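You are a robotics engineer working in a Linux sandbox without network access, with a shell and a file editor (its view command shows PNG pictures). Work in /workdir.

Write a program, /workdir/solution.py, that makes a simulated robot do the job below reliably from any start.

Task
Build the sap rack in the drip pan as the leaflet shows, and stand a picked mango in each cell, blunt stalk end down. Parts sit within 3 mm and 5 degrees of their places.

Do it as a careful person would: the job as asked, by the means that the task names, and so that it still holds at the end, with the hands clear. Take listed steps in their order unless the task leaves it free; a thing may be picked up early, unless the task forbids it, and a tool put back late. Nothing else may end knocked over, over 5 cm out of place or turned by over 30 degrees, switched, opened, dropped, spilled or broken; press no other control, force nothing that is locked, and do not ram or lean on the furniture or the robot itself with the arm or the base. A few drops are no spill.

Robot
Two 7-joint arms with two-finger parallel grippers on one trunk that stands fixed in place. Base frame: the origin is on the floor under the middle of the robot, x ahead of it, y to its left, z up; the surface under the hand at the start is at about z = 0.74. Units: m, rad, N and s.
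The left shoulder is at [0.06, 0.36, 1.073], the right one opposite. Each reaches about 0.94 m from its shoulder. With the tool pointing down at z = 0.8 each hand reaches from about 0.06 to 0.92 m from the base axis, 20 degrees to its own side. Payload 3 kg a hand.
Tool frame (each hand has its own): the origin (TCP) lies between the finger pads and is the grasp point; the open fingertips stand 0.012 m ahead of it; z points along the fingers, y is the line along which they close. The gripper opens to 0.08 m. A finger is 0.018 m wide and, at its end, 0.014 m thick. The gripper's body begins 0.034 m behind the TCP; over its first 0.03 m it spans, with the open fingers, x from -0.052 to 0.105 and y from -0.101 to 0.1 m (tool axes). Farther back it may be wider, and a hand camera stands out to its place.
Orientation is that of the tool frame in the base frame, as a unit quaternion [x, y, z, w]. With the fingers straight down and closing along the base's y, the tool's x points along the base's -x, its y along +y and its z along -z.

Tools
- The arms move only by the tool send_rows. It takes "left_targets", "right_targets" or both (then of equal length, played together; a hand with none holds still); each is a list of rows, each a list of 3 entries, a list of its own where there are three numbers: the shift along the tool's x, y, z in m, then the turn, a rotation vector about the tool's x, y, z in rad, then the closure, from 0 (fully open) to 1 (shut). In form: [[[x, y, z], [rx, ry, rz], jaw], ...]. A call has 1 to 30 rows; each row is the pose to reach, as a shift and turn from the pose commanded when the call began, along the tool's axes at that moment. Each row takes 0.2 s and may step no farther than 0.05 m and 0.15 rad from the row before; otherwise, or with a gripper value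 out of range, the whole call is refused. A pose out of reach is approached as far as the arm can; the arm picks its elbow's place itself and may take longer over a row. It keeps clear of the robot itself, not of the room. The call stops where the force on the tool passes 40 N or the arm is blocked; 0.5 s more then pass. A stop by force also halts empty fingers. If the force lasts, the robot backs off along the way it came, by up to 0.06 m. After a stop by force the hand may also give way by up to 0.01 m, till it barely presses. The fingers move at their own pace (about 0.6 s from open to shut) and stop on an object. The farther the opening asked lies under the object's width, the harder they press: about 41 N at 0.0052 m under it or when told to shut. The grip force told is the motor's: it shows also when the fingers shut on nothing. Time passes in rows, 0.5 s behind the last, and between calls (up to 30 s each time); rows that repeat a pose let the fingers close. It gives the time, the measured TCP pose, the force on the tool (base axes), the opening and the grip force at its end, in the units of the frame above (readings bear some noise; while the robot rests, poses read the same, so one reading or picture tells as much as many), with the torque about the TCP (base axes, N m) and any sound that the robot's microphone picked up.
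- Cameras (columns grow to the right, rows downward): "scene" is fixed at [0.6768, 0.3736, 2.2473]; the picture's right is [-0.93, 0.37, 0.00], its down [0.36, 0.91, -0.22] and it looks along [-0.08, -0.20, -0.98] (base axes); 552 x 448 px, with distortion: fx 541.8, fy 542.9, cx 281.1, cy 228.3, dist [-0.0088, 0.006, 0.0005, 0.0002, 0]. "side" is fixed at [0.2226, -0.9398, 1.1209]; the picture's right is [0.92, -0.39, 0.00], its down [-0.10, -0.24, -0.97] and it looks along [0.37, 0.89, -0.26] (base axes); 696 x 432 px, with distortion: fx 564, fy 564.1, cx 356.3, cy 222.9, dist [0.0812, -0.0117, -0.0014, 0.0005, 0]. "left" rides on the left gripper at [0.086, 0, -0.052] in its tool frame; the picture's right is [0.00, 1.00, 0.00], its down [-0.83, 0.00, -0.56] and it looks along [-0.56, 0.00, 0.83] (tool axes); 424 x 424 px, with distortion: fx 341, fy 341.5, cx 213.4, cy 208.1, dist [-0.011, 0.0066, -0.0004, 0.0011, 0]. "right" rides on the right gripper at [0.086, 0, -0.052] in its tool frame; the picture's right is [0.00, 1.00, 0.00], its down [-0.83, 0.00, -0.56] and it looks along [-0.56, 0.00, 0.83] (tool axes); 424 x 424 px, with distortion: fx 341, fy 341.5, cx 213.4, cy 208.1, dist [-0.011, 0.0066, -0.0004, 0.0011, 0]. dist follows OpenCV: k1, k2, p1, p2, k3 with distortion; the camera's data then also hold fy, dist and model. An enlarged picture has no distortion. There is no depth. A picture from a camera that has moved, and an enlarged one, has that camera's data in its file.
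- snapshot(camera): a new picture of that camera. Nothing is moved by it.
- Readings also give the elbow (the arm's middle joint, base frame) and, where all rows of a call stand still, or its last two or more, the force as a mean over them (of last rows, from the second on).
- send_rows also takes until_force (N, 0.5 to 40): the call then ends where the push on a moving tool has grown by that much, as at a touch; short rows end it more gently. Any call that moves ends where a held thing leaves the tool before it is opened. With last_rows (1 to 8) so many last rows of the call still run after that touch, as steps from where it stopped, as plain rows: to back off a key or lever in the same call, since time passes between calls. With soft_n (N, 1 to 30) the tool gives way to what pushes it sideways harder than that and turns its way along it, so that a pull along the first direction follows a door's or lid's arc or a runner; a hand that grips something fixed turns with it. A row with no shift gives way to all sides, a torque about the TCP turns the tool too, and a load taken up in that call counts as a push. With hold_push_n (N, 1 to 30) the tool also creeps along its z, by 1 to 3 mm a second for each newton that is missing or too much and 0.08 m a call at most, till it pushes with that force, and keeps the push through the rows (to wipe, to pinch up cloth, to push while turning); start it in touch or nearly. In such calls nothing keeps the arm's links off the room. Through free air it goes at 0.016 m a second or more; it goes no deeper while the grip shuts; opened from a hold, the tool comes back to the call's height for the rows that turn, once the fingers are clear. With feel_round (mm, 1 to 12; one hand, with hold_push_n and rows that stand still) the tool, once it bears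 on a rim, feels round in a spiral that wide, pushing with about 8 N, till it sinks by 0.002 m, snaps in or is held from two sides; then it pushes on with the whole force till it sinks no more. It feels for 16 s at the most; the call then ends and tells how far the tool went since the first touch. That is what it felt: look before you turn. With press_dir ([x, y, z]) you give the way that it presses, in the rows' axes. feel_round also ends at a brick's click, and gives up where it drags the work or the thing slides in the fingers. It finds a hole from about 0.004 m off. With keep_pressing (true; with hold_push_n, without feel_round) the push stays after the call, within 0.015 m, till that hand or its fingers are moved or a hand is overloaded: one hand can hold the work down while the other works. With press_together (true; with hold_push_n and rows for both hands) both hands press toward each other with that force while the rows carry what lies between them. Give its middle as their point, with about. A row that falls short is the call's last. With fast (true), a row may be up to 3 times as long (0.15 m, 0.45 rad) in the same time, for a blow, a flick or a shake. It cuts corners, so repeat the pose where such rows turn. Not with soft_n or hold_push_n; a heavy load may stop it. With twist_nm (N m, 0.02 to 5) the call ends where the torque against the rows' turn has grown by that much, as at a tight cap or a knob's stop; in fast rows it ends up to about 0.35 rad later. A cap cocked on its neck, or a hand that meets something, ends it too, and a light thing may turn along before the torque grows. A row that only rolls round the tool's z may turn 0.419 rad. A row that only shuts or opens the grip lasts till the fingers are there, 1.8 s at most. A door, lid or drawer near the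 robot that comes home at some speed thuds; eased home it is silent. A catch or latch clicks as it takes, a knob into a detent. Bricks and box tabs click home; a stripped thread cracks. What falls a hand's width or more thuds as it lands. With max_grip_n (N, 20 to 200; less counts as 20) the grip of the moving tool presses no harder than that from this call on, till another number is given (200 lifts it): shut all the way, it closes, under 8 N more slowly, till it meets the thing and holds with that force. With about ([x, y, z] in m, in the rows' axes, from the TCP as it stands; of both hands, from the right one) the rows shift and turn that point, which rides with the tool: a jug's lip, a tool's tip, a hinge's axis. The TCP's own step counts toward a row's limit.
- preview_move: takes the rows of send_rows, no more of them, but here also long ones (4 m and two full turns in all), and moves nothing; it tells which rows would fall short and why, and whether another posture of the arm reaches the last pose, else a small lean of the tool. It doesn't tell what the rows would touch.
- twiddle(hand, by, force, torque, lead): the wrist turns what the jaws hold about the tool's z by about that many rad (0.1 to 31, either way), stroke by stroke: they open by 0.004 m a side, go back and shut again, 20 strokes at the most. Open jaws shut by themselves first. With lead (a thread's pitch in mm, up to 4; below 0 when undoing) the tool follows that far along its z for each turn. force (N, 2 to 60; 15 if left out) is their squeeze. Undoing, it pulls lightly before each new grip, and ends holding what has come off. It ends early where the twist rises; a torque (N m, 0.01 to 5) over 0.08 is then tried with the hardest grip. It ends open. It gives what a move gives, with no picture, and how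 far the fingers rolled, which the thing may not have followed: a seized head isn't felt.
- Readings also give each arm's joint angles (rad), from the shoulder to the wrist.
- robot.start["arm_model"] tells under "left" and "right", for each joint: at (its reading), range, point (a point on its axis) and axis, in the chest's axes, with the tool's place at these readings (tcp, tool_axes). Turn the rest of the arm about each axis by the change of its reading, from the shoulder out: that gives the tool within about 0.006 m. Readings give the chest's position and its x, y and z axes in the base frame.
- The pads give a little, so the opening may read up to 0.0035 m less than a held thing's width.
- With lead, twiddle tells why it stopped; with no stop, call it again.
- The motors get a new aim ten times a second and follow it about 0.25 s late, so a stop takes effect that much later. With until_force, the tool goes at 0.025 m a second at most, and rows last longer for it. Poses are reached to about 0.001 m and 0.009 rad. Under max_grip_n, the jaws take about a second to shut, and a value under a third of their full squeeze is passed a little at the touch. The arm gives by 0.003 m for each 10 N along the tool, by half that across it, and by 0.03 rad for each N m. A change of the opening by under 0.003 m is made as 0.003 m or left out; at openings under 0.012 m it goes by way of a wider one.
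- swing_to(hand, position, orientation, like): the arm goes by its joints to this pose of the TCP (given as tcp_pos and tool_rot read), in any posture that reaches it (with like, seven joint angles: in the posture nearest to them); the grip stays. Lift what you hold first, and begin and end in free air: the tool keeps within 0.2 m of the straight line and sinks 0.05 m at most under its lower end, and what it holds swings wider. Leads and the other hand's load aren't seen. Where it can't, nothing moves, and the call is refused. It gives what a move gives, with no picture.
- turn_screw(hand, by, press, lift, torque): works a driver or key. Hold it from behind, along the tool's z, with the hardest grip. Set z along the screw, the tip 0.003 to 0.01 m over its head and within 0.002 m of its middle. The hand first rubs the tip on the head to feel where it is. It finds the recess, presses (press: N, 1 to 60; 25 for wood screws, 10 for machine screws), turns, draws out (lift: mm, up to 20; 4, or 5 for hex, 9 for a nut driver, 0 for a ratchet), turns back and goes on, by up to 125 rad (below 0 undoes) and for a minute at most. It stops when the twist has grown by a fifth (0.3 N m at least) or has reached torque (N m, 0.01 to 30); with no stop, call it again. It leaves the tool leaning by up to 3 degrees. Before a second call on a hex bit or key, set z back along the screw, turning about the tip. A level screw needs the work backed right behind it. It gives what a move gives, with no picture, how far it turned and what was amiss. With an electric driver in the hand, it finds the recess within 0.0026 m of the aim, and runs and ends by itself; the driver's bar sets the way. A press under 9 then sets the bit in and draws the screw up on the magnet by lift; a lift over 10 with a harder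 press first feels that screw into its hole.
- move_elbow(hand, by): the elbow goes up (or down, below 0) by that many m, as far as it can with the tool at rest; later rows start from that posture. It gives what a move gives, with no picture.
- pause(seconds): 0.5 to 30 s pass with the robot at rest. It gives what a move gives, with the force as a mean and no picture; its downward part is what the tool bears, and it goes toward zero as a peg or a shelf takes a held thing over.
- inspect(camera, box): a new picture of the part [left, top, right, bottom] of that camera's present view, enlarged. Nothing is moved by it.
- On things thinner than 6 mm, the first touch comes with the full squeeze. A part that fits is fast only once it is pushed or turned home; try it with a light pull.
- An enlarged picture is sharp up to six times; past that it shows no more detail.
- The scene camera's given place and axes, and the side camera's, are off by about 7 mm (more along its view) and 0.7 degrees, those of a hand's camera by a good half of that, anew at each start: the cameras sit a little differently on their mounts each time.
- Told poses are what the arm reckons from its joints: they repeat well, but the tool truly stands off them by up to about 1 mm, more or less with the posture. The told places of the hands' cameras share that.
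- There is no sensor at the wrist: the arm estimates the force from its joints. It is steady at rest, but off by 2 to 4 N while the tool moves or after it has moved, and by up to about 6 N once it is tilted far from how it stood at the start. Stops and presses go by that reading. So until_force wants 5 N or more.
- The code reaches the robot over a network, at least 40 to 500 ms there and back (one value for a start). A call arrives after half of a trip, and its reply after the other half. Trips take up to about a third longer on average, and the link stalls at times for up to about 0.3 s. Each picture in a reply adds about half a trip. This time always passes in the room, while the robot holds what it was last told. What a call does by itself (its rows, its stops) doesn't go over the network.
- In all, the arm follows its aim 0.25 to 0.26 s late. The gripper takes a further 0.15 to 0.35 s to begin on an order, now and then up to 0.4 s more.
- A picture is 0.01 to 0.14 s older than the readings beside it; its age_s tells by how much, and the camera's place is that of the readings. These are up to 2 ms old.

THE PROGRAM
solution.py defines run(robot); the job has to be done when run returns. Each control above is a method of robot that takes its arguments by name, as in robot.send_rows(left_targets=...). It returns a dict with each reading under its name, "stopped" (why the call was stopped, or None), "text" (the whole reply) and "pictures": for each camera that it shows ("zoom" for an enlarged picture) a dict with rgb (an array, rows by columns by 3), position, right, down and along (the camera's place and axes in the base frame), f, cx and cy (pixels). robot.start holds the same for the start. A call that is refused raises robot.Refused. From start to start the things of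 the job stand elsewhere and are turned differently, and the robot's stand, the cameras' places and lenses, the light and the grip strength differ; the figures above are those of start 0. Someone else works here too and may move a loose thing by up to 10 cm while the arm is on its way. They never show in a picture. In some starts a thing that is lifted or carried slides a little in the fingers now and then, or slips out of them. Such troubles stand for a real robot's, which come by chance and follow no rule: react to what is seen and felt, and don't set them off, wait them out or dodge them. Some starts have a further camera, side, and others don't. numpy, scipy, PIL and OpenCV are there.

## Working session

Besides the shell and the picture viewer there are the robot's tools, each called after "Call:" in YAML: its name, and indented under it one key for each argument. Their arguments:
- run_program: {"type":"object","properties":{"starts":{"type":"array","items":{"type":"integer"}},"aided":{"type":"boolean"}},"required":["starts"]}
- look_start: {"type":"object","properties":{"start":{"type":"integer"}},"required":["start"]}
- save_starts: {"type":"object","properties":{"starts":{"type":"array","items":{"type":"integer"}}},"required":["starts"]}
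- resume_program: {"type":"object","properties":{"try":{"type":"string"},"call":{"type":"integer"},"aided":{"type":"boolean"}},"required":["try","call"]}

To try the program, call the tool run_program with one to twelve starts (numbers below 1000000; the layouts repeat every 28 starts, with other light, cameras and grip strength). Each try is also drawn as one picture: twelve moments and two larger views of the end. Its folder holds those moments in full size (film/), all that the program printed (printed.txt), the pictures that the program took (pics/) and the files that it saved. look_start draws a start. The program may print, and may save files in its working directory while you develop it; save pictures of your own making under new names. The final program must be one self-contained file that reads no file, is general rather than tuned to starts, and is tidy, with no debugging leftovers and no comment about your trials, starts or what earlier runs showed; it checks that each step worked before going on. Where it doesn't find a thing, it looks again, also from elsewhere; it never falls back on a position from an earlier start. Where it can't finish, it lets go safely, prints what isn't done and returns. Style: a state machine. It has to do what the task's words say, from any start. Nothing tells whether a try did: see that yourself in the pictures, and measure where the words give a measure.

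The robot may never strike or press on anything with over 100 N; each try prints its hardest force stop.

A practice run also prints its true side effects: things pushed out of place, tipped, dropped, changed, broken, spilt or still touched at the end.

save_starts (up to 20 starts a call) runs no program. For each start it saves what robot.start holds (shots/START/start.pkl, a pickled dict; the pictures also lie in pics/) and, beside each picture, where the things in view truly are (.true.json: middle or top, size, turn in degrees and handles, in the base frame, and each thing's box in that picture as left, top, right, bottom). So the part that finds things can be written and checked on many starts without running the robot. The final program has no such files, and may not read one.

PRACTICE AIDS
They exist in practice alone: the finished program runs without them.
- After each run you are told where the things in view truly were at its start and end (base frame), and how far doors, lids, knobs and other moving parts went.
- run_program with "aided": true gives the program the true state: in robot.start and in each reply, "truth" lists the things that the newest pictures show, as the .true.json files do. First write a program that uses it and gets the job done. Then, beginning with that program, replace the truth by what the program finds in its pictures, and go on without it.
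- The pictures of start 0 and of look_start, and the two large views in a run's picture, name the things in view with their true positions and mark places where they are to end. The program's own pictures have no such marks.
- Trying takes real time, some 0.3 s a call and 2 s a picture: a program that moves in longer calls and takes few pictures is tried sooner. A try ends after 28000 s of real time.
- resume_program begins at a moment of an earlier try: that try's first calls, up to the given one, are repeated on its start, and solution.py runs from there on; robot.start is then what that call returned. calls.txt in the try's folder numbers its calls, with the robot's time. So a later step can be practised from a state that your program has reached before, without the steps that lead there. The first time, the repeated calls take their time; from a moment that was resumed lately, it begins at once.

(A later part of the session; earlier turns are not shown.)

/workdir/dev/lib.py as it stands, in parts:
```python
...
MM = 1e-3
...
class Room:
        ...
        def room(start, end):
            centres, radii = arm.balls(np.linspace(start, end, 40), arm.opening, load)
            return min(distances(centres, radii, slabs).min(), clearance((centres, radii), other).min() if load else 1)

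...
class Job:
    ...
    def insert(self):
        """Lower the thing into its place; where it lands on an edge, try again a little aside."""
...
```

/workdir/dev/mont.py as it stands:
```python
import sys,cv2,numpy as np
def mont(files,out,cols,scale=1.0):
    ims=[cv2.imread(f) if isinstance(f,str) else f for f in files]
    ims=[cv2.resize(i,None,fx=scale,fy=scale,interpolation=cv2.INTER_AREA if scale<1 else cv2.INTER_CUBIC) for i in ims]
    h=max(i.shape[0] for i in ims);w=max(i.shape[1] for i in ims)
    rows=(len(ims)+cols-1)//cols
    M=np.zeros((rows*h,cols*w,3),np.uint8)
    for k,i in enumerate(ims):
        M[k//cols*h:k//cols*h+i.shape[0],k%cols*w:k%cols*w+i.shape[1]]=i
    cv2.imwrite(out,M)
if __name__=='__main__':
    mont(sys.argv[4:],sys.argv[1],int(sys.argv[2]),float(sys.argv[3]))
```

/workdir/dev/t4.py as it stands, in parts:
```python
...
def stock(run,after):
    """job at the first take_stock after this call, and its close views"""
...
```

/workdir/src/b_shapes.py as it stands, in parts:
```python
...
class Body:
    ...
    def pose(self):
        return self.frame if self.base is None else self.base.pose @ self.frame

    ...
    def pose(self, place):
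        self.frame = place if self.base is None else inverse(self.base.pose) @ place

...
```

```bash
cd /workdir; cp -r src /tmp/src_037; cat dev/t4.py; cat dev/t5.py; cat dev/rp.py; cat dev/sab.py; cat dev/res.py; cat dev/debug.py
```

```text
import sys,re,time; sys.path.insert(0,'/workdir/dev')
from rep import *
def stock(run,after):
    """job at the first take_stock after this call, and its close views"""
    L=open(f'runs/{run}/debug.txt').read().split('\n')
    call=lambda l:int(l[1:l.index(']')])
    L=[l for l in L if l.startswith('[')]
    i0=next(i for i,l in enumerate(L) if '== survey' in l and call(l)>=after)
    i1=next(i for i in range(i0,len(L)) if '== take_stock' in L[i]); i2=next(i for i in range(i1+1,len(L)) if '== ' in L[i])
    n=[int(re.search(r'fit(\d+)',l)[1]) for l in L[i1:i2] if ' fit' in l][-1]
    job,free,_,B=refit(run,n); job.room.bodies=[b for b in B if b not in free or b.base and b in B[:-1]]
    for b in B:
        if b not in job.room.bodies and b.base: b.base.riders.remove(b)
    pics=lambda a,b:[job.view(i) for i in range(a+1,b+1) if job.log[i-1][0]=='inspect']
    job.views=pics(call(L[i0]),call(L[i1]))
    return job,pics(call(L[i1]),call(L[i2]))
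if __name__=='__main__':
    ims=[]
    for run,c in (('036_start67',152),('036_start68',254),('036_start70',150),('036_start73',143)):
        job,close=stock(run,c); print([(b.kind.name,b.seat) for b in job.room.all(ROD)],len(job.views),len(close))
        for v in [job.views[2]]+close[:1]:
            k=cv2.getStructuringElement(cv2.MORPH_ELLIPSE,(15,15)); g=v.maps['grey']; L=np.log(v.rgb.mean(2)+8)
            m=np.maximum(cv2.morphologyEx(g,cv2.MORPH_TOPHAT,k),g*ramp(cv2.morphologyEx(L,cv2.MORPH_CLOSE,k)-cv2.morphologyEx(L,cv2.MORPH_OPEN,k),0.1,0.4))
            ims+=[v.picture['rgb'][...,::-1],np.dstack([m*255]*3).astype(np.uint8)]
    cv2.imwrite('/tmp/a.png',np.vstack([np.hstack(ims[k:k+4]) for k in range(0,len(ims),4)]))
import sys; sys.path.insert(0,'/workdir/dev')
from t4 import *
for run,c in (('036_start67',152),('036_start67',240),('036_start68',254),('036_start68',500),('036_start70',150),('036_start73',143),('036_start73',216),('036_start72',188),('036_start69',219)):
    job,close=stock(run,c); room=job.room; t=time.time()
    H=RodHunt(job.views+close,room.bodies); out=[]
    for seat in room.free_seats(ROD):
        b=Body(ROD,ROD.seats[seat],room.pan); c0=H.contrast(b.pose[None],2*MM)[0]; s=job.review(b,close[:2]); out.append(f'seat{seat} {c0:.2f} {H.contrast(b.pose[None],2*MM)[0]:.2f} {s:.2f} {b.seat}')
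    for f in room.empty_slots(ROD):
        b=Body(ROD,f,room.store_of(ROD)); s=job.find_in_slot(b,job.best_views(b)+close); out.append(f'slot {H.contrast(b.pose[None],2*MM)[0]:.2f} {s:.2f}')
    f=H.best(1)[0]; out.append(f'hunt {H.contrast(f[None],2*MM)[0]:.2f}')
    print(run,c,len(room.all(ROD)),' | '.join(out))
# compact report of runs:  python3 dev/rp.py 023
import sys,glob,re
for d in sorted(sum((glob.glob(f'runs/{p}*') for p in sys.argv[1:]),[]),key=lambda d:(d[:8],int(d.split('start')[1]))):
    try: L=open(d+'/debug.txt').read().split('\n')
    except FileNotFoundError: print(d,'no debug'); continue
    out=[];state=''
    for l in L:
        n=re.match(r'\[(\d+)\]',l); n=n.group(1) if n else ''
        if '== ' in l: state=l.split()[2]
        if ' plan ' in l:
            m=re.search(r'plan (\w)\w+ (?:\w+ )?(\w+) seat (\w+) cost ([\d.]+) lean (-?\d+) x (-?\d+) camx (\S+) az (-?\d+)',l)
            out.append(f'{m[2][:3]}{m[3][0]}{m[1]}'+(f'({m[5]},{m[6]},{"up" if m[7][0]=="-" else "un"},az{m[8]})' if m[2]=='mango' else ''))
        elif 'SETBACK' in l: out.append(f'!![{n}]{l.split("SETBACK")[1][:60]}!!')
        elif 'REFUSED' in l: out.append(f'ref[{n}]')
        elif 'stopped:' in l: out.append(f'~{state[:3]}')
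        elif 'lean' in l and 'in pan' in l: out.append('L'+l.split('lean')[1].strip())
        elif 'OFFSEAT' in l: out.append(f'<[{n}]{l.split(chr(93),1)[1]}>')
        elif 'NOWATCH' in l: out.append('NOWATCH')
        elif 'Traceback' in l: out.append('CRASH')
        elif 'NOTE' in l: out.append(f'<[{n}]{l.split("NOTE")[1]}>')
        elif 'TRUTH' in l: out.append('T:'+','.join(re.findall(r'mango [^;]* (t\d+ h\d+)',l)))
        elif re.search(r'fit\d+ ',l) and state in('carry','insert'):
            m=re.search(r'fit(\d+) (?:\w+ )?(\w+) share ([\d.]+) moved \[([^]]*)\]',l); v=[float(x) for x in m[4].split()]
            if max(map(abs,v[:3]))>2.5 or max(map(abs,v[3:]))>4 or float(m[3])<(0.25 if m[2]=='rod' else 0.42): out.append(f'{{f{m[1]} {m[2][:3]} {m[3]} '+','.join(f'{x:.0f}' for x in v)+'}')
    print(d[5:],' '.join(out)); print()


# ---- practice only: drop parts on purpose
_S = dict(todo=None)
_carry0 = Job.carry
def _carry(self):
    arm, body, plan = self.plan.arm, self.plan.body, self.plan
    if _S['todo'] is None:
        st = arm.link.robot.start
        _S['rng'] = rng = np.random.default_rng(int(abs(st['left_tcp_pos'][0] + st['right_tcp_pos'][1]) * 1e4) + int(st['pictures']['left']['rgb'].sum()) + SAB_SEED)
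        _S['todo'] = {k: [int(rng.integers(len(k.seats))), rng.choice(SAB_MODES)] for k in SAB_KINDS}
    t, rng = _S['todo'].get(body.kind), _S['rng']
    if t and plan.goal.seat is not None and len(body.kind.seats) - len(self.room.free_seats(body.kind)) == t[0]:
        del _S['todo'][body.kind]
        _say('NOTE SABOTAGE', body.kind.name, t[1])
        if t[1] == 'store':
            arm.glide(shift(z=-rng.uniform(0, 0.07)) @ arm.pose @ shift(y=rng.uniform(-7, 7) * MM))
        else:
            self.take_turn(arm)
            stops = self.room.route(arm, plan.over_goal)
            if t[1] == 'way':
                q = np.array([arm.joints] + stops); f = rng.uniform(0.25, 0.85) * (len(q) - 1); i = int(f)
                stops = stops[:i] + [q[i] + (q[i + 1] - q[i]) * (f - i)]
            for q in stops: arm.swing(q)
            if t[1] == 'goal': arm.glide(shift(z=-rng.uniform(0, 0.05)) @ arm.pose @ shift(y=rng.uniform(-4, 4) * MM))
        c = arm.closure
        arm.set_opening(arm.opening + 0.016); arm.set_opening(arm.WIDE * (1 - c))
        T = [t for t in arm.link.robot.snapshot(camera='scene').get('truth', []) if t['name'].split()[-1] == body.kind.name.split()[-1]]
        _say('NOTE lies', [(np.round(np.array(t['centre']) / MM).astype(int).tolist(), t['tilt']) for t in T])
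    return _carry0(self)
Job.carry = _carry


# ---- practice only: go on from the state before fit RES_FIT of run RES_RUN
_run0 = run
def run(robot):
    st, _ = _pickle.load(open(f'/workdir/runs/{RES_RUN}/log.pkl', 'rb')); F = _pickle.load(open(f'/workdir/runs/{RES_RUN}/fits.pkl', 'rb'))[RES_FIT]
    now = robot.start; robot.start = {**st, **{k: v for k, v in now.items() if k != 'pictures'}}
    K = {k.name: k for k in LEAFLET_ORDER + FIXTURES}
    init = Job.__init__
    def _init(self, robot):
        init(self, robot); arms = {a.name: a for a in self.arms}
        for a in self.arms: a.mount, a.cast = F['arms'][a.name]
        B = [Body(K[k], f) for k, f, _, _ in F['bodies']]
        for b, (_, _, base, seat) in zip(B, F['bodies']):
            b.seat = seat
            if base is not None: b.base = arms[base] if isinstance(base, str) else B[base]; b.base.riders.append(b)
        self.room.bodies = B; self.calibrated = True
    Job.__init__ = _init
    _run0(robot)


# ================================================================ debug hooks (never in the final build)
import pickle as _pickle, time as _time, os as _os, traceback as _tb
np.set_printoptions(precision=2, suppress=True, linewidth=200)
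_D = dict(n=0, log=[], txt=[], calls=0, t0=_time.time(), truth={})
def _say(*a):
    _D['txt'].append(f"[{_D['calls']}] " + ' '.join(str(x) for x in a))
def _v(T):
    v = to_vector(T); return np.r_[v[:3] / MM, v[3:] / DEG]
def _overlay(view, bodies, scene):
    im = np.ascontiguousarray(view.picture['rgb'][..., ::-1]).copy()
    scene = list(scene) + [b for body in bodies for b in [body] + body.riders if b not in scene]
    sc = view.screens(scene)
    for body in bodies:
        for shape, local in body.pieces(without=bodies):
            fr = view.place_of(body) @ local
            e = view.edges(shape, fr, sc); m = view.match(shape, fr, sc, 0.6 * MM)
            if m is None: continue
            for p, o, g in zip(e[1], e[3], m.confirmed):
                im[int(round(p[1])), int(round(p[0]))] = ((0, 255, 0) if g else (0, 0, 255)) if o else (255, 255, 0)
    return im
_fit = fit
def fit(free, views, scene, reaches=COARSE, calibrate=False):
    before = {b: b.frame for b in free}
    _ids = {id(b): i for i, b in enumerate(list(scene) + [b for b in free if b not in scene])}
    _D.setdefault('fits', {})[_D['n'] + 1] = dict(
        bodies=[(b.kind.name + ('*' if b.kind is GRIPPED_MANGO else ''), b.frame, getattr(b.base, 'name', None) or _ids.get(id(b.base)), b.seat) for b in list(scene) + [b for b in free if b not in scene]],
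        free={_ids[id(b)]: l for b, l in free.items()}, views=[(v.call, v.told) for v in views], call=_D['calls'], reaches=reaches,
        arms={a.name: (a.mount, a.cast) for a in views[0].arm.link.arms})
    r = _fit(free, views, scene, reaches, calibrate)
    _D['n'] += 1
    for b in (free if _D.get('draw', True) or _D['job'].calibrated and len(_D['job'].room.all(PAN)) else ()):
        _say(f"fit{_D['n']} {b.kind.name} share {r[b]:.2f} moved", _v(inverse(before[b]) @ b.frame), 'at', b.pose[:3, 3] / MM, f"{heading(b.pose)/DEG:.1f}")
    if calibrate: _say('mount', views[0].arm.name, _v(inverse(Arm.MOUNT) @ views[0].arm.mount))
    if free and _D.get('draw', True):
        _os.makedirs('dbg', exist_ok=True)
        cv2.imwrite(f"dbg/{_D['n']:03d}.png", np.hstack([_overlay(v, list(free), scene) for v in (views[:1] + views[1:][-1:])]))
    return r
_vinit = View.__init__
def _vi(self, picture, arm):
    self.call = _D['calls']; _vinit(self, picture, arm)
View.__init__ = _vi
_call = Link.call
def _logged(self, control, **k):
    _D['calls'] += 1
    try:
        r = _call(self, control, **k)
    except NoWay as e:
        _D['calls'] -= 1; _say('REFUSED', control, e); raise
    except Setback as e:
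        _D['log'].append((control, k, self.readings)); _say('NOTE lost', control, *[(a.pose[:3, 3] / MM).round() for a in self.arms if a.riders], 'thud' if 'thud' in self.readings['text'] else ''); raise
    _D['log'].append((control, k, r))
    if r.get('stopped'): _say('stopped:', r['stopped'][:110])
    if 'sound' in r.get('text', '').lower() or 'heard' in r.get('text', '').lower(): _say('text:', r['text'][-200:])
    if control == 'send_rows':
        h = 'left' if 'left_targets' in k else 'right'
        if 'until_force' in k or k[h + '_targets'][-1][0] == [0, 0, 0]:
            _say(h, 'at', np.array(r[h + '_tcp_pos']) / MM, 'F', np.array(r[h + '_force']), 'w', r[h + '_gripper_width'], 'g', r[h + '_grip_force'])
    return r
Link.call = _logged
def _wrap(name):
    f = getattr(Job, name)
    def g(self):
        _say('==', name, f"cpu {_time.process_time():.0f}s real {_time.time()-_D['t0']:.0f}s")
        _D['job'] = self
        _D['draw'] = name not in ('survey', 'take_stock')
        try: r = f(self)
        except Setback as e: _say('SETBACK', e); raise
        finally: open('debug.txt', 'w').write('\n'.join(_D['txt']) + '\n')
        if name == 'choose' and self.plan and not self.plan.goal:
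            p = self.plan; _say('NOTE rescue', p.arm.name, p.body.kind.name, f'cost {p.cost:.1f}')
        elif name == 'choose' and self.plan and r is not State.FINISH:
            p = self.plan; _say('plan', p.arm.name, p.body.kind.name, 'seat', p.goal.seat, f'cost {p.cost:.1f}', 'lean', round(np.degrees(np.arcsin(p.grip.frame[0, 2]))), 'x', round(p.grip.frame[0, 3] / MM), 'camx', round(p.grip.frame[0, 0], 1), 'az', round(np.degrees(np.arctan2(p.goal.frame[1, 1], p.goal.frame[0, 1]))), p.over_goal)
        if name == 'check':
            b = self.plan.body
            if b.kind is MANGO: _say('mango in pan', b.frame[:3, 3] / MM, 'axis', b.frame[:3, 0], f'lean {np.degrees(np.arccos(-b.frame[2, 0])):.0f}')
        if name in ('take_stock',):
            for b in self.room.bodies:
                _say('  ', b.kind.name, b.seat, b.pose[:3, 3] / MM, f"{heading(b.pose)/DEG:.1f}", f"up {b.pose[2,2]:.1f}")
        return r
    setattr(Job, name, g)
for _s in State:
    if _s is not State.DONE: _wrap(_s.name.lower())
_seat_of = seat_of
def seat_of(body):
    r = _seat_of(body); m = body.kind.corners.mean(axis=0)
    f = min(body.kind.seats, key=lambda f: np.linalg.norm(apply(f, m) - apply(body.frame, m)))
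    _say('SEAT' if r is not None else 'OFFSEAT', body.kind.name, r, (apply(body.frame, m) - apply(f, m)) / MM, np.degrees(np.arccos(np.minimum(1, abs((body.frame[:3, :2] * f[:3, :2]).sum(axis=0))))))
    return r
_watch = Room.watch
def _w(self, holder, point):
    r = _watch(self, holder, point)
    if not r: _say('NOWATCH')
    return r
Room.watch = _w
def run(robot):
    try: Job(robot).run()
    except Exception: _say(_tb.format_exc()); raise
    finally:
        if 'truth' in robot.start:
            _T = robot.snapshot(camera='scene')['truth']
            _p = [t for t in _T if t['name'] == 'drip pan']
            if _p:
                _P = inverse(level(*_p[0]['centre'][:2], TABLE, _p[0]['yaw'] * DEG))
                _say('TRUTH', '; '.join(f"{t['name'].split()[-1]} {np.round(apply(_P, t['centre']) / MM).astype(int)} y{(t['yaw'] - _p[0]['yaw'] + 180) % 360 - 180:.0f} t{t['tilt']} h{(t['foot_top_z'][1]-t['foot_top_z'][0])/MM:.0f}" for t in _T if t['name'].split()[-1] in ('plate', 'rod', 'rail', 'divider', 'mango')))
        open('debug.txt', 'w').write('\n'.join(_D['txt']) + '\n')
        _pickle.dump((robot.start, _D['log']), open('log.pkl', 'wb'))
        _pickle.dump(_D.get('fits'), open('fits.pkl', 'wb'))
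```

```bash
cd /workdir; ls runs | tail -8; ls runs/037_start73; grep -v "^fit\|^call" runs/037_start73/debug.txt | tail -60 | cut -c1-220
```

```text
036_start72
036_start73
037_start67
037_start68
037_start70
037_start72
037_start73
037_start74
calls.txt
dbg
debug.txt
film
film.png
fits.pkl
log.pkl
pics
printed.txt
solution.py
[596] fit694 bearer rod share 0.03 moved [ 0.08  0.06 -0.   -0.   -0.01  0.18] at [648.95 465.23 761.27] -110.3
[596] fit695 bearer rod share 0.02 moved [ 0.06  0.07  0.01 -0.   -0.05  0.16] at [648.99 465.15 761.28] -110.1
[596] fit696 bearer rod share 0.06 moved [-0.09 -0.06  0.03  0.01 -0.07 -0.02] at [655.02 481.82 761.26] -110.5
[596] fit697 bearer rod share 0.49 moved [ 2.46  0.62 -0.71 -1.69  0.42 -0.05] at [575.63 486.84 757.59] -76.2
[596] fit698 mango share 0.34 moved [-1.37 -0.49 -0.67 -3.79 -3.72  6.1 ] at [720.24  11.55 870.01] -158.1
[596] fit699 mango share 0.39 moved [-0.62 -0.81 -1.79 -1.79  1.19 -2.43] at [721.17  -8.31 854.58] 162.5
[596] fit700 mango share 0.41 moved [ 1.46 -0.02 -1.15 -1.91 -2.47 -4.6 ] at [719.93  -7.01 857.64] -17.3
[596] fit701 mango share 0.35 moved [-0.29 -0.09 -0.55 -2.21 -0.04 -1.44] at [720.28 -19.07 866.06] -28.7
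[596] fit702 mango share 0.34 moved [-0.22 -0.49  0.25 -0.22  0.15 -0.1 ] at [ 669.44 -286.36  859.32] 79.3
[596] fit703 mango share 0.31 moved [-2.13  0.6   2.87 -3.36  2.61 -0.09] at [ 663.59 -267.09  832.05] 90.9
[596] fit704 mango share 0.21 moved [-0.1   0.05 -0.04  0.46  2.2  -4.14] at [ 657.07 -267.9   853.51] -104.6
[596] fit705 mango share 0.31 moved [-0.62 -1.8  -0.1  -1.72  1.19  8.24] at [ 670.87 -261.8   835.84] -108.9
[596] fit706 mango share 0.19 moved [-0.13 -0.19 -1.34  0.74  4.01 -1.83] at [775.97 -84.41 870.84] 155.6
[596] fit707 mango share 0.33 moved [-0.91 -0.18  0.4  -3.77 -1.06 -0.31] at [777.82 -91.33 835.  ] 170.3
[596] fit708 mango share 0.30 moved [ 1.13 -0.58  0.09  3.79  2.33 -3.48] at [778.01 -97.77 835.42] -13.5
[596] fit709 mango share 0.25 moved [-0.13  1.75 -0.56  0.69  0.46 -1.63] at [ 747.27 -110.75  836.02] 2.7
[596] fit710 mango share 0.08 moved [-0.2  -0.03  0.65  0.25 -2.37 -0.95] at [ 582.39 -150.88  866.04] 19.7
[596] fit711 mango share 0.18 moved [ 1.63  0.98 -0.57  1.04 -2.51 -0.7 ] at [ 594.87 -152.39  842.63] -20.4
[596] fit712 mango share 0.22 moved [-1.56 -0.44  0.37 -0.57 -0.89 -1.19] at [ 601.35 -151.06  836.47] 157.5
[596] fit713 mango share 0.05 moved [ 0.01 -0.76 -0.05 -0.07  1.91  2.25] at [ 581.68 -187.69  871.52] 155.2
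[596] fit714 mango share 0.18 moved [ 0.05 -0.21 -0.4  -7.25  1.68  0.71] at [ 624.24 -157.32  835.29] -20.3
[596] fit715 mango share 0.34 moved [ 1.98  1.21 -0.05 -4.43 -1.06 -1.33] at [ 637.91 -157.56  834.3 ] 22.9
[596] fit716 mango share 0.30 moved [-0.57 -0.2  -0.21  2.75  0.32  0.94] at [ 642.24 -156.69  835.  ] -157.6
[596] fit717 mango share 0.32 moved [-0.28  0.72 -0.43  2.08 -3.5   0.41] at [ 642.22 -156.15  841.55] -159.3
[596] fit718 mango share 0.23 moved [-1.4  -1.36  0.14  0.57 -0.19 -4.26] at [ 614.56 -104.63  854.49] 15.7
[596] fit719 mango share 0.14 moved [ 1.46  0.22  1.02  0.22 -1.37  0.73] at [ 610.37 -103.77  870.65] -21.9
[596] fit720 mango share 0.20 moved [ 0.6   0.18 -0.68  0.78  1.13  1.39] at [ 614.23 -103.49  847.3 ] -157.1
[596] fit721 mango share 0.25 moved [ 0.77 -0.73 -0.34  0.55 -2.66 -2.2 ] at [ 613.98 -103.39  865.28] 161.8
[596] fit722 mango share 0.22 moved [ 2.07  0.38 -0.45  0.76 -1.36  1.81] at [689.53   8.17 863.41] 115.9
[596] fit723 mango share 0.16 moved [ 0.   -0.64  0.05  0.09  2.38 -3.77] at [689.41  31.74 871.46] 115.9
[596] fit724 mango share 0.13 moved [ 0.46 -0.13 -1.81 -1.25 -2.22  3.34] at [690.21   0.17 871.19] -70.3
[596] fit725 mango share 0.14 moved [-0.95 -0.83 -0.05 -0.05  0.54 -1.08] at [690.49  27.04 870.97] -67.5
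[596] fit726 mango share 0.20 moved [ 0.9  -0.78 -0.44 -2.42 -0.55  1.06] at [ 745.13 -181.58  859.41] 11.7
[596] fit727 mango share 0.22 moved [-0.77 -2.22 -1.63  0.52 -1.14 -2.96] at [ 744.35 -178.48  848.8 ] 29.8
[596] fit728 mango share 0.22 moved [-0.38 -1.16  1.24  2.44  0.61 -3.42] at [ 750.59 -161.99  860.78] 155.4
[596] fit729 mango share 0.25 moved [-2.02  1.23  2.37  1.26 -1.67  4.13] at [ 753.19 -180.91  872.52] 146.7
[596] fit730 mango share 0.42 moved [ 0.09  0.12 -0.92  4.11 -1.91  1.46] at [752.67 -18.47 804.81] 113.0
[596] fit731 mango share 0.51 moved [ 0.41  1.25 -1.03  4.48 -2.27 -2.8 ] at [754.37 -19.06 806.47] 115.6
[596] fit732 mango share 0.65 moved [  1.01   2.86  -3.29 -12.98  -3.42   2.3 ] at [755.2  -10.77 802.3 ] -65.5
[596] fit733 mango share 0.48 moved [ 2.64 -2.28  1.82 -4.96  1.09  2.26] at [755.45 -13.03 802.43] -71.6
[596]    drip pan None [538.08 119.52 739.96] 12.6 up 1.0
[596]    plate stand None [ 473.24 -139.38  739.55] 19.5 up 1.0
[596]    end plate 0 [403.39  89.5  745.18] 102.6 up 1.0
[596]    end plate 1 [672.77 149.57 744.73] 102.6 up 1.0
[596]    cell divider None [ 471.58 -139.72  747.45] 19.8 up 1.0
[596]    cell divider None [ 457.03 -100.65  747.5 ] 19.6 up 1.0
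[596]    cell divider None [442.73 -61.81 747.64] 19.6 up 1.0
[596]    rail rest None [668.61 457.92 740.3 ] -110.5 up 1.0
[596]    bearer rod 1 [534.42 136.27 783.9 ] 12.6 up 1.0
[596]    side rail None [688.33 450.34 748.12] -110.4 up 1.0
[596]    side rail None [727.51 435.68 747.91] -110.6 up 1.0
[596]    leaflet None [852.92 174.92 740.5 ] -94.7 up 1.0
[596]    mango None [ 699.81 -276.4   763.42] 30.5 up 1.0
[596]    mango None [ 644.52 -126.4   763.36] 1.2 up 1.0
[596]    mango None [ 818.11 -127.67  763.35] -0.3 up 1.0
[596]    mango None [755.2  -10.77 802.3 ] -65.5 up 0.8
[596] == choose cpu 237s real 673s
[596] SETBACK one bearer rod is missing
[596] == finish cpu 237s real 673s
[598] TRUTH plate [-139    0   52] y-90 t0 h95; plate [138  -2  52] y-90 t0 h95; divider [135 154  26] y-173 t0 h36; divider [130 195  26] y-173 t0 h36; divider [125 237  26] y-173 t0 h36; rod [-118 -350   18] y91 t34 h4
```

```bash
cd /workdir; python3 dev/rp.py 037_start73 037_start70 037_start67 | cut -c1-2500; grep -n "^\[[0-9]*\]    mango\|^\[[0-9]*\]    bearer" runs/037_start73/debug.txt | head -30
```

```text
037_start67 pla0r pla1r rod0l <[149] SABOTAGE bearer rod way> <[153] lies [([522, 192, 799], 44), ([581, 462, 761], 11)]> !![153] the bearer rod has slipped out of the fingers!! rod1l ~ins {f171 rod 0.10 -2,0,0,-0,0,0} {f172 rod 0.12 -2,0,0,-0,-1,0} !![234] one bearer rod is missing!! !![267] one bearer rod is missing!! rod0r {f281 rod 0.68 3,0,-0,0,0,-0} ~ins {f285 rod 0.05 -0,-0,-0,0,-0,0} {f286 rod 0.05 -0,-0,-0,0,-0,-0} rai0l <[369] SABOTAGE side rail way> <[372] lies [([620, 446, 766], 0), ([624, 330, 780], 0)]> !![372] the side rail has slipped out of the fingers!! rai0l ~ins {f354 rai 0.85 -4,0,0,-0,2,-0} ~ins {f356 rai 0.79 4,-0,0,0,-2,0} ~ins {f358 rai 0.75 -4,-0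,-0,-0,2,0} ~ins {f360 rai 0.81 4,0,0,-0,-2,0} ~ins !![476] the side rail does not go into its place!! rai0l ~ins !![532] one side rail is missing!! rai1l div0r div1r div2r ref[701] ref[702] ref[702] man3l(5,-19,up,az180) ~gra {f526 man 0.81 3,0,-2,3,0,1} L3 man2r(48,-15,un,az-45) {f538 man 0.79 2,0,-4,0,0,0} L2 man1l(26,-15,un,az-45) L3 man0r(26,-19,un,az-105) {f566 man 0.86 1,-0,-3,0,1,1} L4 T:t88 h121,t87 h123,t87 h123,t91 h123

037_start70 pla0r pla1r rod0l <[147] SABOTAGE bearer rod way> <[151] lies [([446, 120, 806], 25), ([496, 456, 761], 11)]> !![151] the bearer rod has slipped out of the fingers!! rod0r rod1l rai0l <[288] lost send_rows [577. 442. 872.] > !![288] a thing has slipped out of the fingers!! <[324] rescue left side rail cost 0.5> rai1r <[355] SABOTAGE side rail way> <[359] lies [([537, 449, 766], 0), ([433, 24, 785], 169)]> !![359] the side rail has slipped out of the fingers!! rai1l !![437] there is no way to bring the next side rail to the rack!! !![468] there is no way to bring the next side rail to the rack!! !![502] there is no way to bring the next side rail to the rack!! !![536] there is no way to bring the next side rail to the rack!! !![570] there is no way to bring the next side rail to the rack!! !![605] there is no way to bring the next side rail to the rack!! !![640] there is no way to bring the next side rail to the rack!! !![674] there is no way to bring the next side rail to the rack!! !![708] there is no way to bring the next side rail to the rack!! !![742] there is no way to bring the next side rail to the rack!! T:t6 h62,t6 h62,t6 h62,t6 h62

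037_start73 pla0r pla1l rod1l <[143] SABOTAGE bearer rod way> <[147] lies [([599, 352, 768], 104), ([649, 466, 761], 11)]> !![147] the bearer rod has slipped out of the fingers!! rod1l ~ins !![219] there is no way to bring the next bearer rod to the rack!! !![252] one bearer rod is missing!! !![287] one bearer rod is missing!! !![320] one bearer rod is missing!! !![355] one bearer rod is missing!! !![390] one bearer rod is missing!! !![423] one bearer rod is missing!! !![458] one bearer rod is missing!! !![493] one bearer rod is missing!! !![526] one bearer rod is missing!! !![561] one bearer rod is missing!! !![596] one bearer rod is missing!! T:t6 h62,t6 h62,t6 h62,t6 h62

87:[39]    bearer rod None [610.98 480.39 760.3 ] -110.4 up 1.0
88:[39]    bearer rod None [650.35 465.5  760.47] -110.5 up 1.0
92:[39]    mango None [ 818.46 -128.76  763.77] -0.5 up 1.0
93:[39]    mango None [ 699.9  -277.25  763.84] 31.4 up 1.0
94:[39]    mango None [ 644.29 -127.5   763.55] 1.5 up 1.0
95:[39]    mango None [772.71  -3.99 763.55] -89.0 up 1.0
249:[180]    bearer rod None [649.78 464.74 761.48] -110.4 up 1.0
253:[180]    mango None [ 700.15 -276.46  763.63] 30.1 up 1.0
254:[180]    mango None [ 644.09 -125.12  763.36] 1.7 up 1.0
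255:[180]    mango None [ 818.85 -126.84  763.5 ] -0.8 up 1.0
256:[180]    mango None [773.23  -5.41 763.6 ] -92.6 up 1.0
257:[180]    bearer rod None [599.53 352.66 768.01] -72.5 up 1.0
351:[252]    bearer rod 1 [534.44 136.18 783.88] 12.6 up 1.0
355:[252]    mango None [ 699.88 -275.88  763.63] 30.6 up 1.0
356:[252]    mango None [ 818.06 -127.1   763.6 ] -0.5 up 1.0
357:[252]    mango None [ 643.82 -127.41  763.37] 3.3 up 1.0
358:[252]    mango None [774.12  -5.48 763.24] -93.4 up 1.0
422:[287]    bearer rod 1 [534.43 136.38 784.05] 12.6 up 1.0
426:[287]    mango None [ 700.13 -276.94  763.58] 30.5 up 1.0
427:[287]    mango None [ 817.71 -128.64  763.69] -1.1 up 1.0
428:[287]    mango None [ 643.31 -126.33  763.46] 1.0 up 1.0
429:[287]    mango None [773.07  -4.65 763.29] -93.3 up 1.0
493:[320]    bearer rod 1 [534.39 136.25 784.38] 12.6 up 1.0
497:[320]    mango None [ 700.24 -276.23  763.6 ] 30.6 up 1.0
498:[320]    mango None [ 643.88 -126.29  763.31] 1.5 up 1.0
499:[320]    mango None [ 818.53 -127.59  763.52] -0.4 up 1.0
500:[320]    mango None [774.36  -5.75 763.33] -93.5 up 1.0
568:[355]    bearer rod 1 [534.65 136.28 784.07] 12.5 up 1.0
572:[355]    mango None [ 700.04 -275.93  763.45] 30.4 up 1.0
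573:[355]    mango None [ 643.75 -125.59  763.43] 0.8 up 1.0
```

View /workdir/runs/037_start73/film.png

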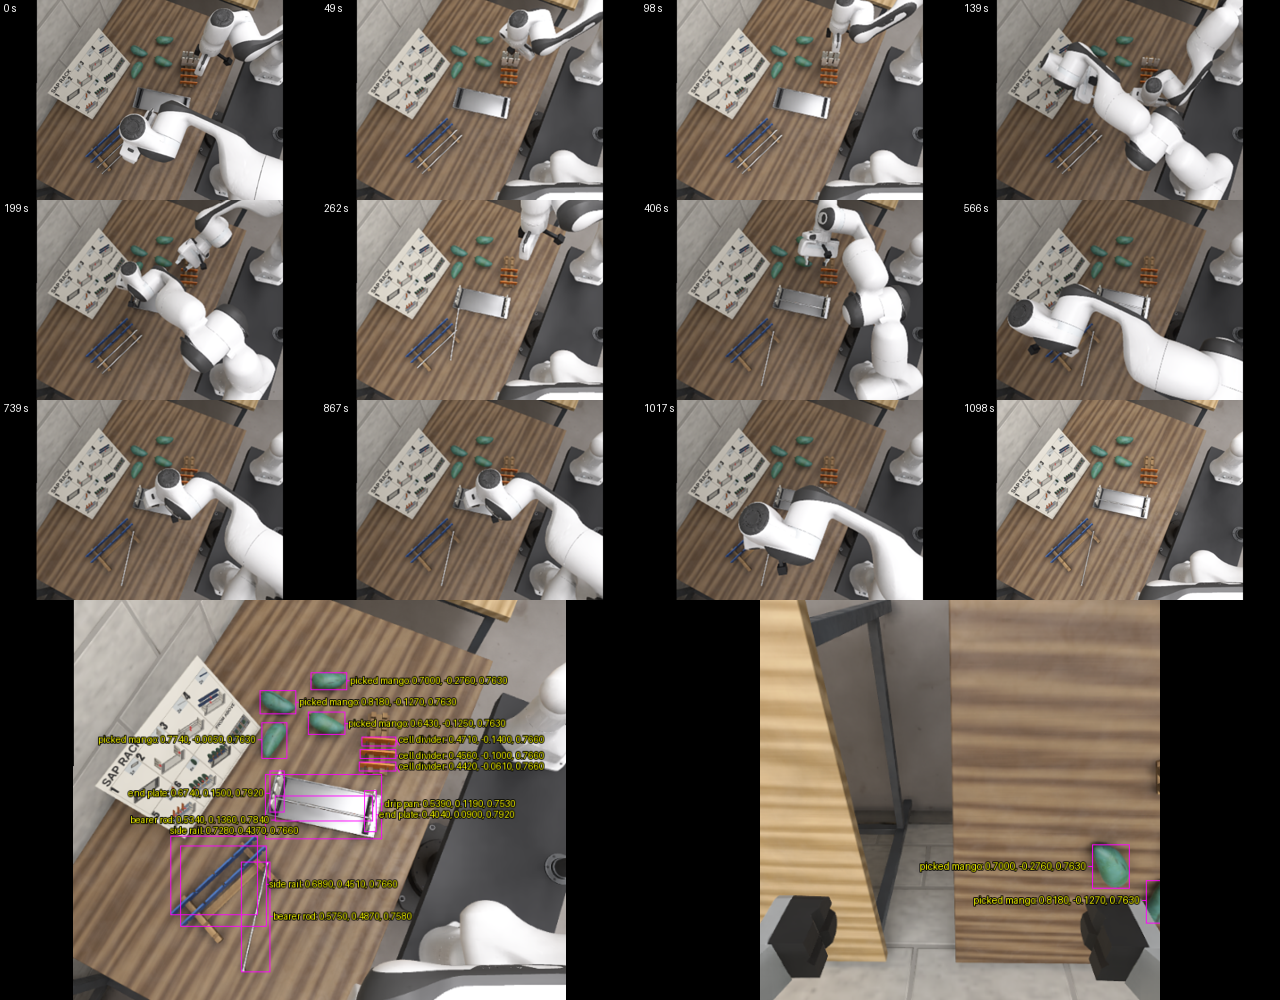

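```bash
cd /workdir; cat dev/rep.py; grep -n "^\[596\] fit" runs/037_start73/debug.txt | grep mango | head -40 | cut -c1-150; cat > dev/u1.py <<'E'
import sys; sys.path.insert(0,'/workdir/dev')
from t4 import *
job,close=stock('037_start73',147); room=job.room
for b in room.bodies: print(b.kind.name,b.seat,b.pose[:3,3]/MM, b.base and getattr(b.base,'kind',None) and b.base.kind.name)
E
python3 dev/u1.py
```

```text
# offline: rebuild Views from a run's log
import sys; sys.path.insert(0,'/workdir/dev')
from lib import *
import pickle
from mont import mont
np.set_printoptions(precision=2,suppress=True,linewidth=200)
def v6(T):
    v=to_vector(T); return np.r_[v[:3]/MM,v[3:]/DEG]
class R: pass
def load(run):
    st,log=pickle.load(open(f'runs/{run}/log.pkl','rb'))
    r=R(); r.start=st; job=Job(r); link=job.arms[0].link; arms={a.name:a for a in job.arms}; views={}
    for i,(c,k,rep) in enumerate(log,1):
        if 'left_tcp_pos' in rep: link.readings=rep
        if c=='inspect' and k['camera'] in arms: views[i]=View(next(iter(rep['pictures'].values())),arms[k['camera']])
    return job,views,log
class Replay:
    """A robot that gives the logged replies in order."""
    class Refused(Exception): pass
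    def __init__(s,run):
        s.start,s.log=pickle.load(open(f'runs/{run}/log.pkl','rb')); s.i=0
    def __getattr__(s,name):
        def f(**k):
            while s.log[s.i][0]!=name and name=='inspect':
                s.i+=1
            if s.log[s.i][0]!=name: return next(r for c,_,r in s.log[s.i::-1] if 'left_tcp_pos' in r and c!='inspect')
            s.i+=1; return s.log[s.i-1][2]
        return f
def overlay(view,bodies,scene=(),fingers=False,scale=2):
    im=cv2.resize(np.ascontiguousarray(view.picture['rgb'][...,::-1]),None,fx=scale,fy=scale,interpolation=cv2.INTER_CUBIC)
    scene=list(scene)+[b for body in bodies for b in [body]+body.riders if b not in scene]
    sc=view.screens(scene)
    items=[(sh,view.place_of(b)@l,sc) for b in bodies for sh,l in b.pieces(without=bodies)]
    if fingers: items.append((finger_shape(view.opening)[0],view.tool,[]))
    for shape,fr,sc in items:
        e=view.edges(shape,fr,sc); m=view.match(shape,fr,sc,0.6*MM)
        if m is None: continue
        for p,o,g in zip(e[1],e[3],m.confirmed):
            cv2.circle(im,tuple(int(round(x)) for x in (p+0.5)*scale-0.5),1 if scale>1 else 0,((0,255,0) if g else (0,0,255)) if o else (255,255,0),-1)
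    return im

KINDS={k.name:k for k in (PLATE,ROD,RAIL,DIVIDER,MANGO,PAN,STAND,REST,LEAFLET)}; KINDS['mango*']=GRIPPED_MANGO
_cache={}
def refit(run,n):
    """job, free, views, scene as they were before fit number n of a run."""
    if run not in _cache:
        _cache.clear(); _cache[run]=pickle.load(open(f'runs/{run}/log.pkl','rb')),pickle.load(open(f'runs/{run}/fits.pkl','rb'))
    (st,log),fits=_cache[run]; F=fits[n]
    r=R(); r.start=st; job=Job(r); link=job.arms[0].link; arms={a.name:a for a in job.arms}
    for a in job.arms: a.mount,a.cast=F['arms'][a.name]
    def at(i):
        link.readings=next((rep for c,k,rep in log[i-1::-1] if 'left_tcp_pos' in rep),st)
    def view(i):
        at(i); v=View(next(iter(log[i-1][2]['pictures'].values())),arms[log[i-1][1]['camera']]); at(F['call']); return v
    views=[]
    for i,told in F['views']:
        v=view(i); v.told=v.tool=told; views.append(v)
    B=[Body(KINDS[k],f) for k,f,_,_ in F['bodies']]
    for b,(_,_,base,seat) in zip(B,F['bodies']):
        b.seat=seat
        if base is not None: b.base=arms[base] if isinstance(base,str) else B[base]; b.base.riders.append(b)
    job.room.bodies=B; job.view=view; job.log=log
    return job,{B[i]:l for i,l in F['free'].items()},views,B
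1071:[596] fit698 mango share 0.34 moved [-1.37 -0.49 -0.67 -3.79 -3.72  6.1 ] at [720.24  11.55 870.01] -158.1
1072:[596] fit699 mango share 0.39 moved [-0.62 -0.81 -1.79 -1.79  1.19 -2.43] at [721.17  -8.31 854.58] 162.5
1073:[596] fit700 mango share 0.41 moved [ 1.46 -0.02 -1.15 -1.91 -2.47 -4.6 ] at [719.93  -7.01 857.64] -17.3
1074:[596] fit701 mango share 0.35 moved [-0.29 -0.09 -0.55 -2.21 -0.04 -1.44] at [720.28 -19.07 866.06] -28.7
1075:[596] fit702 mango share 0.34 moved [-0.22 -0.49  0.25 -0.22  0.15 -0.1 ] at [ 669.44 -286.36  859.32] 79.3
1076:[596] fit703 mango share 0.31 moved [-2.13  0.6   2.87 -3.36  2.61 -0.09] at [ 663.59 -267.09  832.05] 90.9
1077:[596] fit704 mango share 0.21 moved [-0.1   0.05 -0.04  0.46  2.2  -4.14] at [ 657.07 -267.9   853.51] -104.6
1078:[596] fit705 mango share 0.31 moved [-0.62 -1.8  -0.1  -1.72  1.19  8.24] at [ 670.87 -261.8   835.84] -108.9
1079:[596] fit706 mango share 0.19 moved [-0.13 -0.19 -1.34  0.74  4.01 -1.83] at [775.97 -84.41 870.84] 155.6
1080:[596] fit707 mango share 0.33 moved [-0.91 -0.18  0.4  -3.77 -1.06 -0.31] at [777.82 -91.33 835.  ] 170.3
1081:[596] fit708 mango share 0.30 moved [ 1.13 -0.58  0.09  3.79  2.33 -3.48] at [778.01 -97.77 835.42] -13.5
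1082:[596] fit709 mango share 0.25 moved [-0.13  1.75 -0.56  0.69  0.46 -1.63] at [ 747.27 -110.75  836.02] 2.7
1083:[596] fit710 mango share 0.08 moved [-0.2  -0.03  0.65  0.25 -2.37 -0.95] at [ 582.39 -150.88  866.04] 19.7
1084:[596] fit711 mango share 0.18 moved [ 1.63  0.98 -0.57  1.04 -2.51 -0.7 ] at [ 594.87 -152.39  842.63] -20.4
1085:[596] fit712 mango share 0.22 moved [-1.56 -0.44  0.37 -0.57 -0.89 -1.19] at [ 601.35 -151.06  836.47] 157.5
1086:[596] fit713 mango share 0.05 moved [ 0.01 -0.76 -0.05 -0.07  1.91  2.25] at [ 581.68 -187.69  871.52] 155.2
1087:[596] fit714 mango share 0.18 moved [ 0.05 -0.21 -0.4  -7.25  1.68  0.71] at [ 624.24 -157.32  835.29] -20.3
1088:[596] fit715 mango share 0.34 moved [ 1.98  1.21 -0.05 -4.43 -1.06 -1.33] at [ 637.91 -157.56  834.3 ] 22.9
1089:[596] fit716 mango share 0.30 moved [-0.57 -0.2  -0.21  2.75  0.32  0.94] at [ 642.24 -156.69  835.  ] -157.6
1090:[596] fit717 mango share 0.32 moved [-0.28  0.72 -0.43  2.08 -3.5   0.41] at [ 642.22 -156.15  841.55] -159.3
1091:[596] fit718 mango share 0.23 moved [-1.4  -1.36  0.14  0.57 -0.19 -4.26] at [ 614.56 -104.63  854.49] 15.7
1092:[596] fit719 mango share 0.14 moved [ 1.46  0.22  1.02  0.22 -1.37  0.73] at [ 610.37 -103.77  870.65] -21.9
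1093:[596] fit720 mango share 0.20 moved [ 0.6   0.18 -0.68  0.78  1.13  1.39] at [ 614.23 -103.49  847.3 ] -157.1
1094:[596] fit721 mango share 0.25 moved [ 0.77 -0.73 -0.34  0.55 -2.66 -2.2 ] at [ 613.98 -103.39  865.28] 161.8
1095:[596] fit722 mango share 0.22 moved [ 2.07  0.38 -0.45  0.76 -1.36  1.81] at [689.53   8.17 863.41] 115.9
1096:[596] fit723 mango share 0.16 moved [ 0.   -0.64  0.05  0.09  2.38 -3.77] at [689.41  31.74 871.46] 115.9
1097:[596] fit724 mango share 0.13 moved [ 0.46 -0.13 -1.81 -1.25 -2.22  3.34] at [690.21   0.17 871.19] -70.3
1098:[596] fit725 mango share 0.14 moved [-0.95 -0.83 -0.05 -0.05  0.54 -1.08] at [690.49  27.04 870.97] -67.5
1099:[596] fit726 mango share 0.20 moved [ 0.9  -0.78 -0.44 -2.42 -0.55  1.06] at [ 745.13 -181.58  859.41] 11.7
1100:[596] fit727 mango share 0.22 moved [-0.77 -2.22 -1.63  0.52 -1.14 -2.96] at [ 744.35 -178.48  848.8 ] 29.8
1101:[596] fit728 mango share 0.22 moved [-0.38 -1.16  1.24  2.44  0.61 -3.42] at [ 750.59 -161.99  860.78] 155.4
1102:[596] fit729 mango share 0.25 moved [-2.02  1.23  2.37  1.26 -1.67  4.13] at [ 753.19 -180.91  872.52] 146.7
1103:[596] fit730 mango share 0.42 moved [ 0.09  0.12 -0.92  4.11 -1.91  1.46] at [752.67 -18.47 804.81] 113.0
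1104:[596] fit731 mango share 0.51 moved [ 0.41  1.25 -1.03  4.48 -2.27 -2.8 ] at [754.37 -19.06 806.47] 115.6
1105:[596] fit732 mango share 0.65 moved [  1.01   2.86  -3.29 -12.98  -3.42   2.3 ] at [755.2  -10.77 802.3 ] -65.5
1106:[596] fit733 mango share 0.48 moved [ 2.64 -2.28  1.82 -4.96  1.09  2.26] at [755.45 -13.03 802.43] -71.6
drip pan None [538.18 119.41 740.07] None
plate stand None [ 471.48 -139.88  739.96] None
end plate 0 [403.57  89.05 745.2 ] drip pan
end plate 1 [672.79 149.82 744.94] drip pan
cell divider None [ 471.46 -139.8   747.81] plate stand
cell divider None [ 457.29 -100.18  747.84] plate stand
cell divider None [442.17 -61.46 747.91] plate stand
rail rest None [669.05 457.52 740.4 ] None
bearer rod None [649.78 464.74 761.48] rail rest
side rail None [688.86 450.24 748.42] rail rest
side rail None [727.96 435.58 748.48] rail rest
leaflet None [853.29 174.21 740.08] None
mango None [ 700.15 -276.46  763.63] None
mango None [ 644.09 -125.12  763.36] None
mango None [ 818.85 -126.84  763.5 ] None
mango None [773.23  -5.41 763.6 ] None
```

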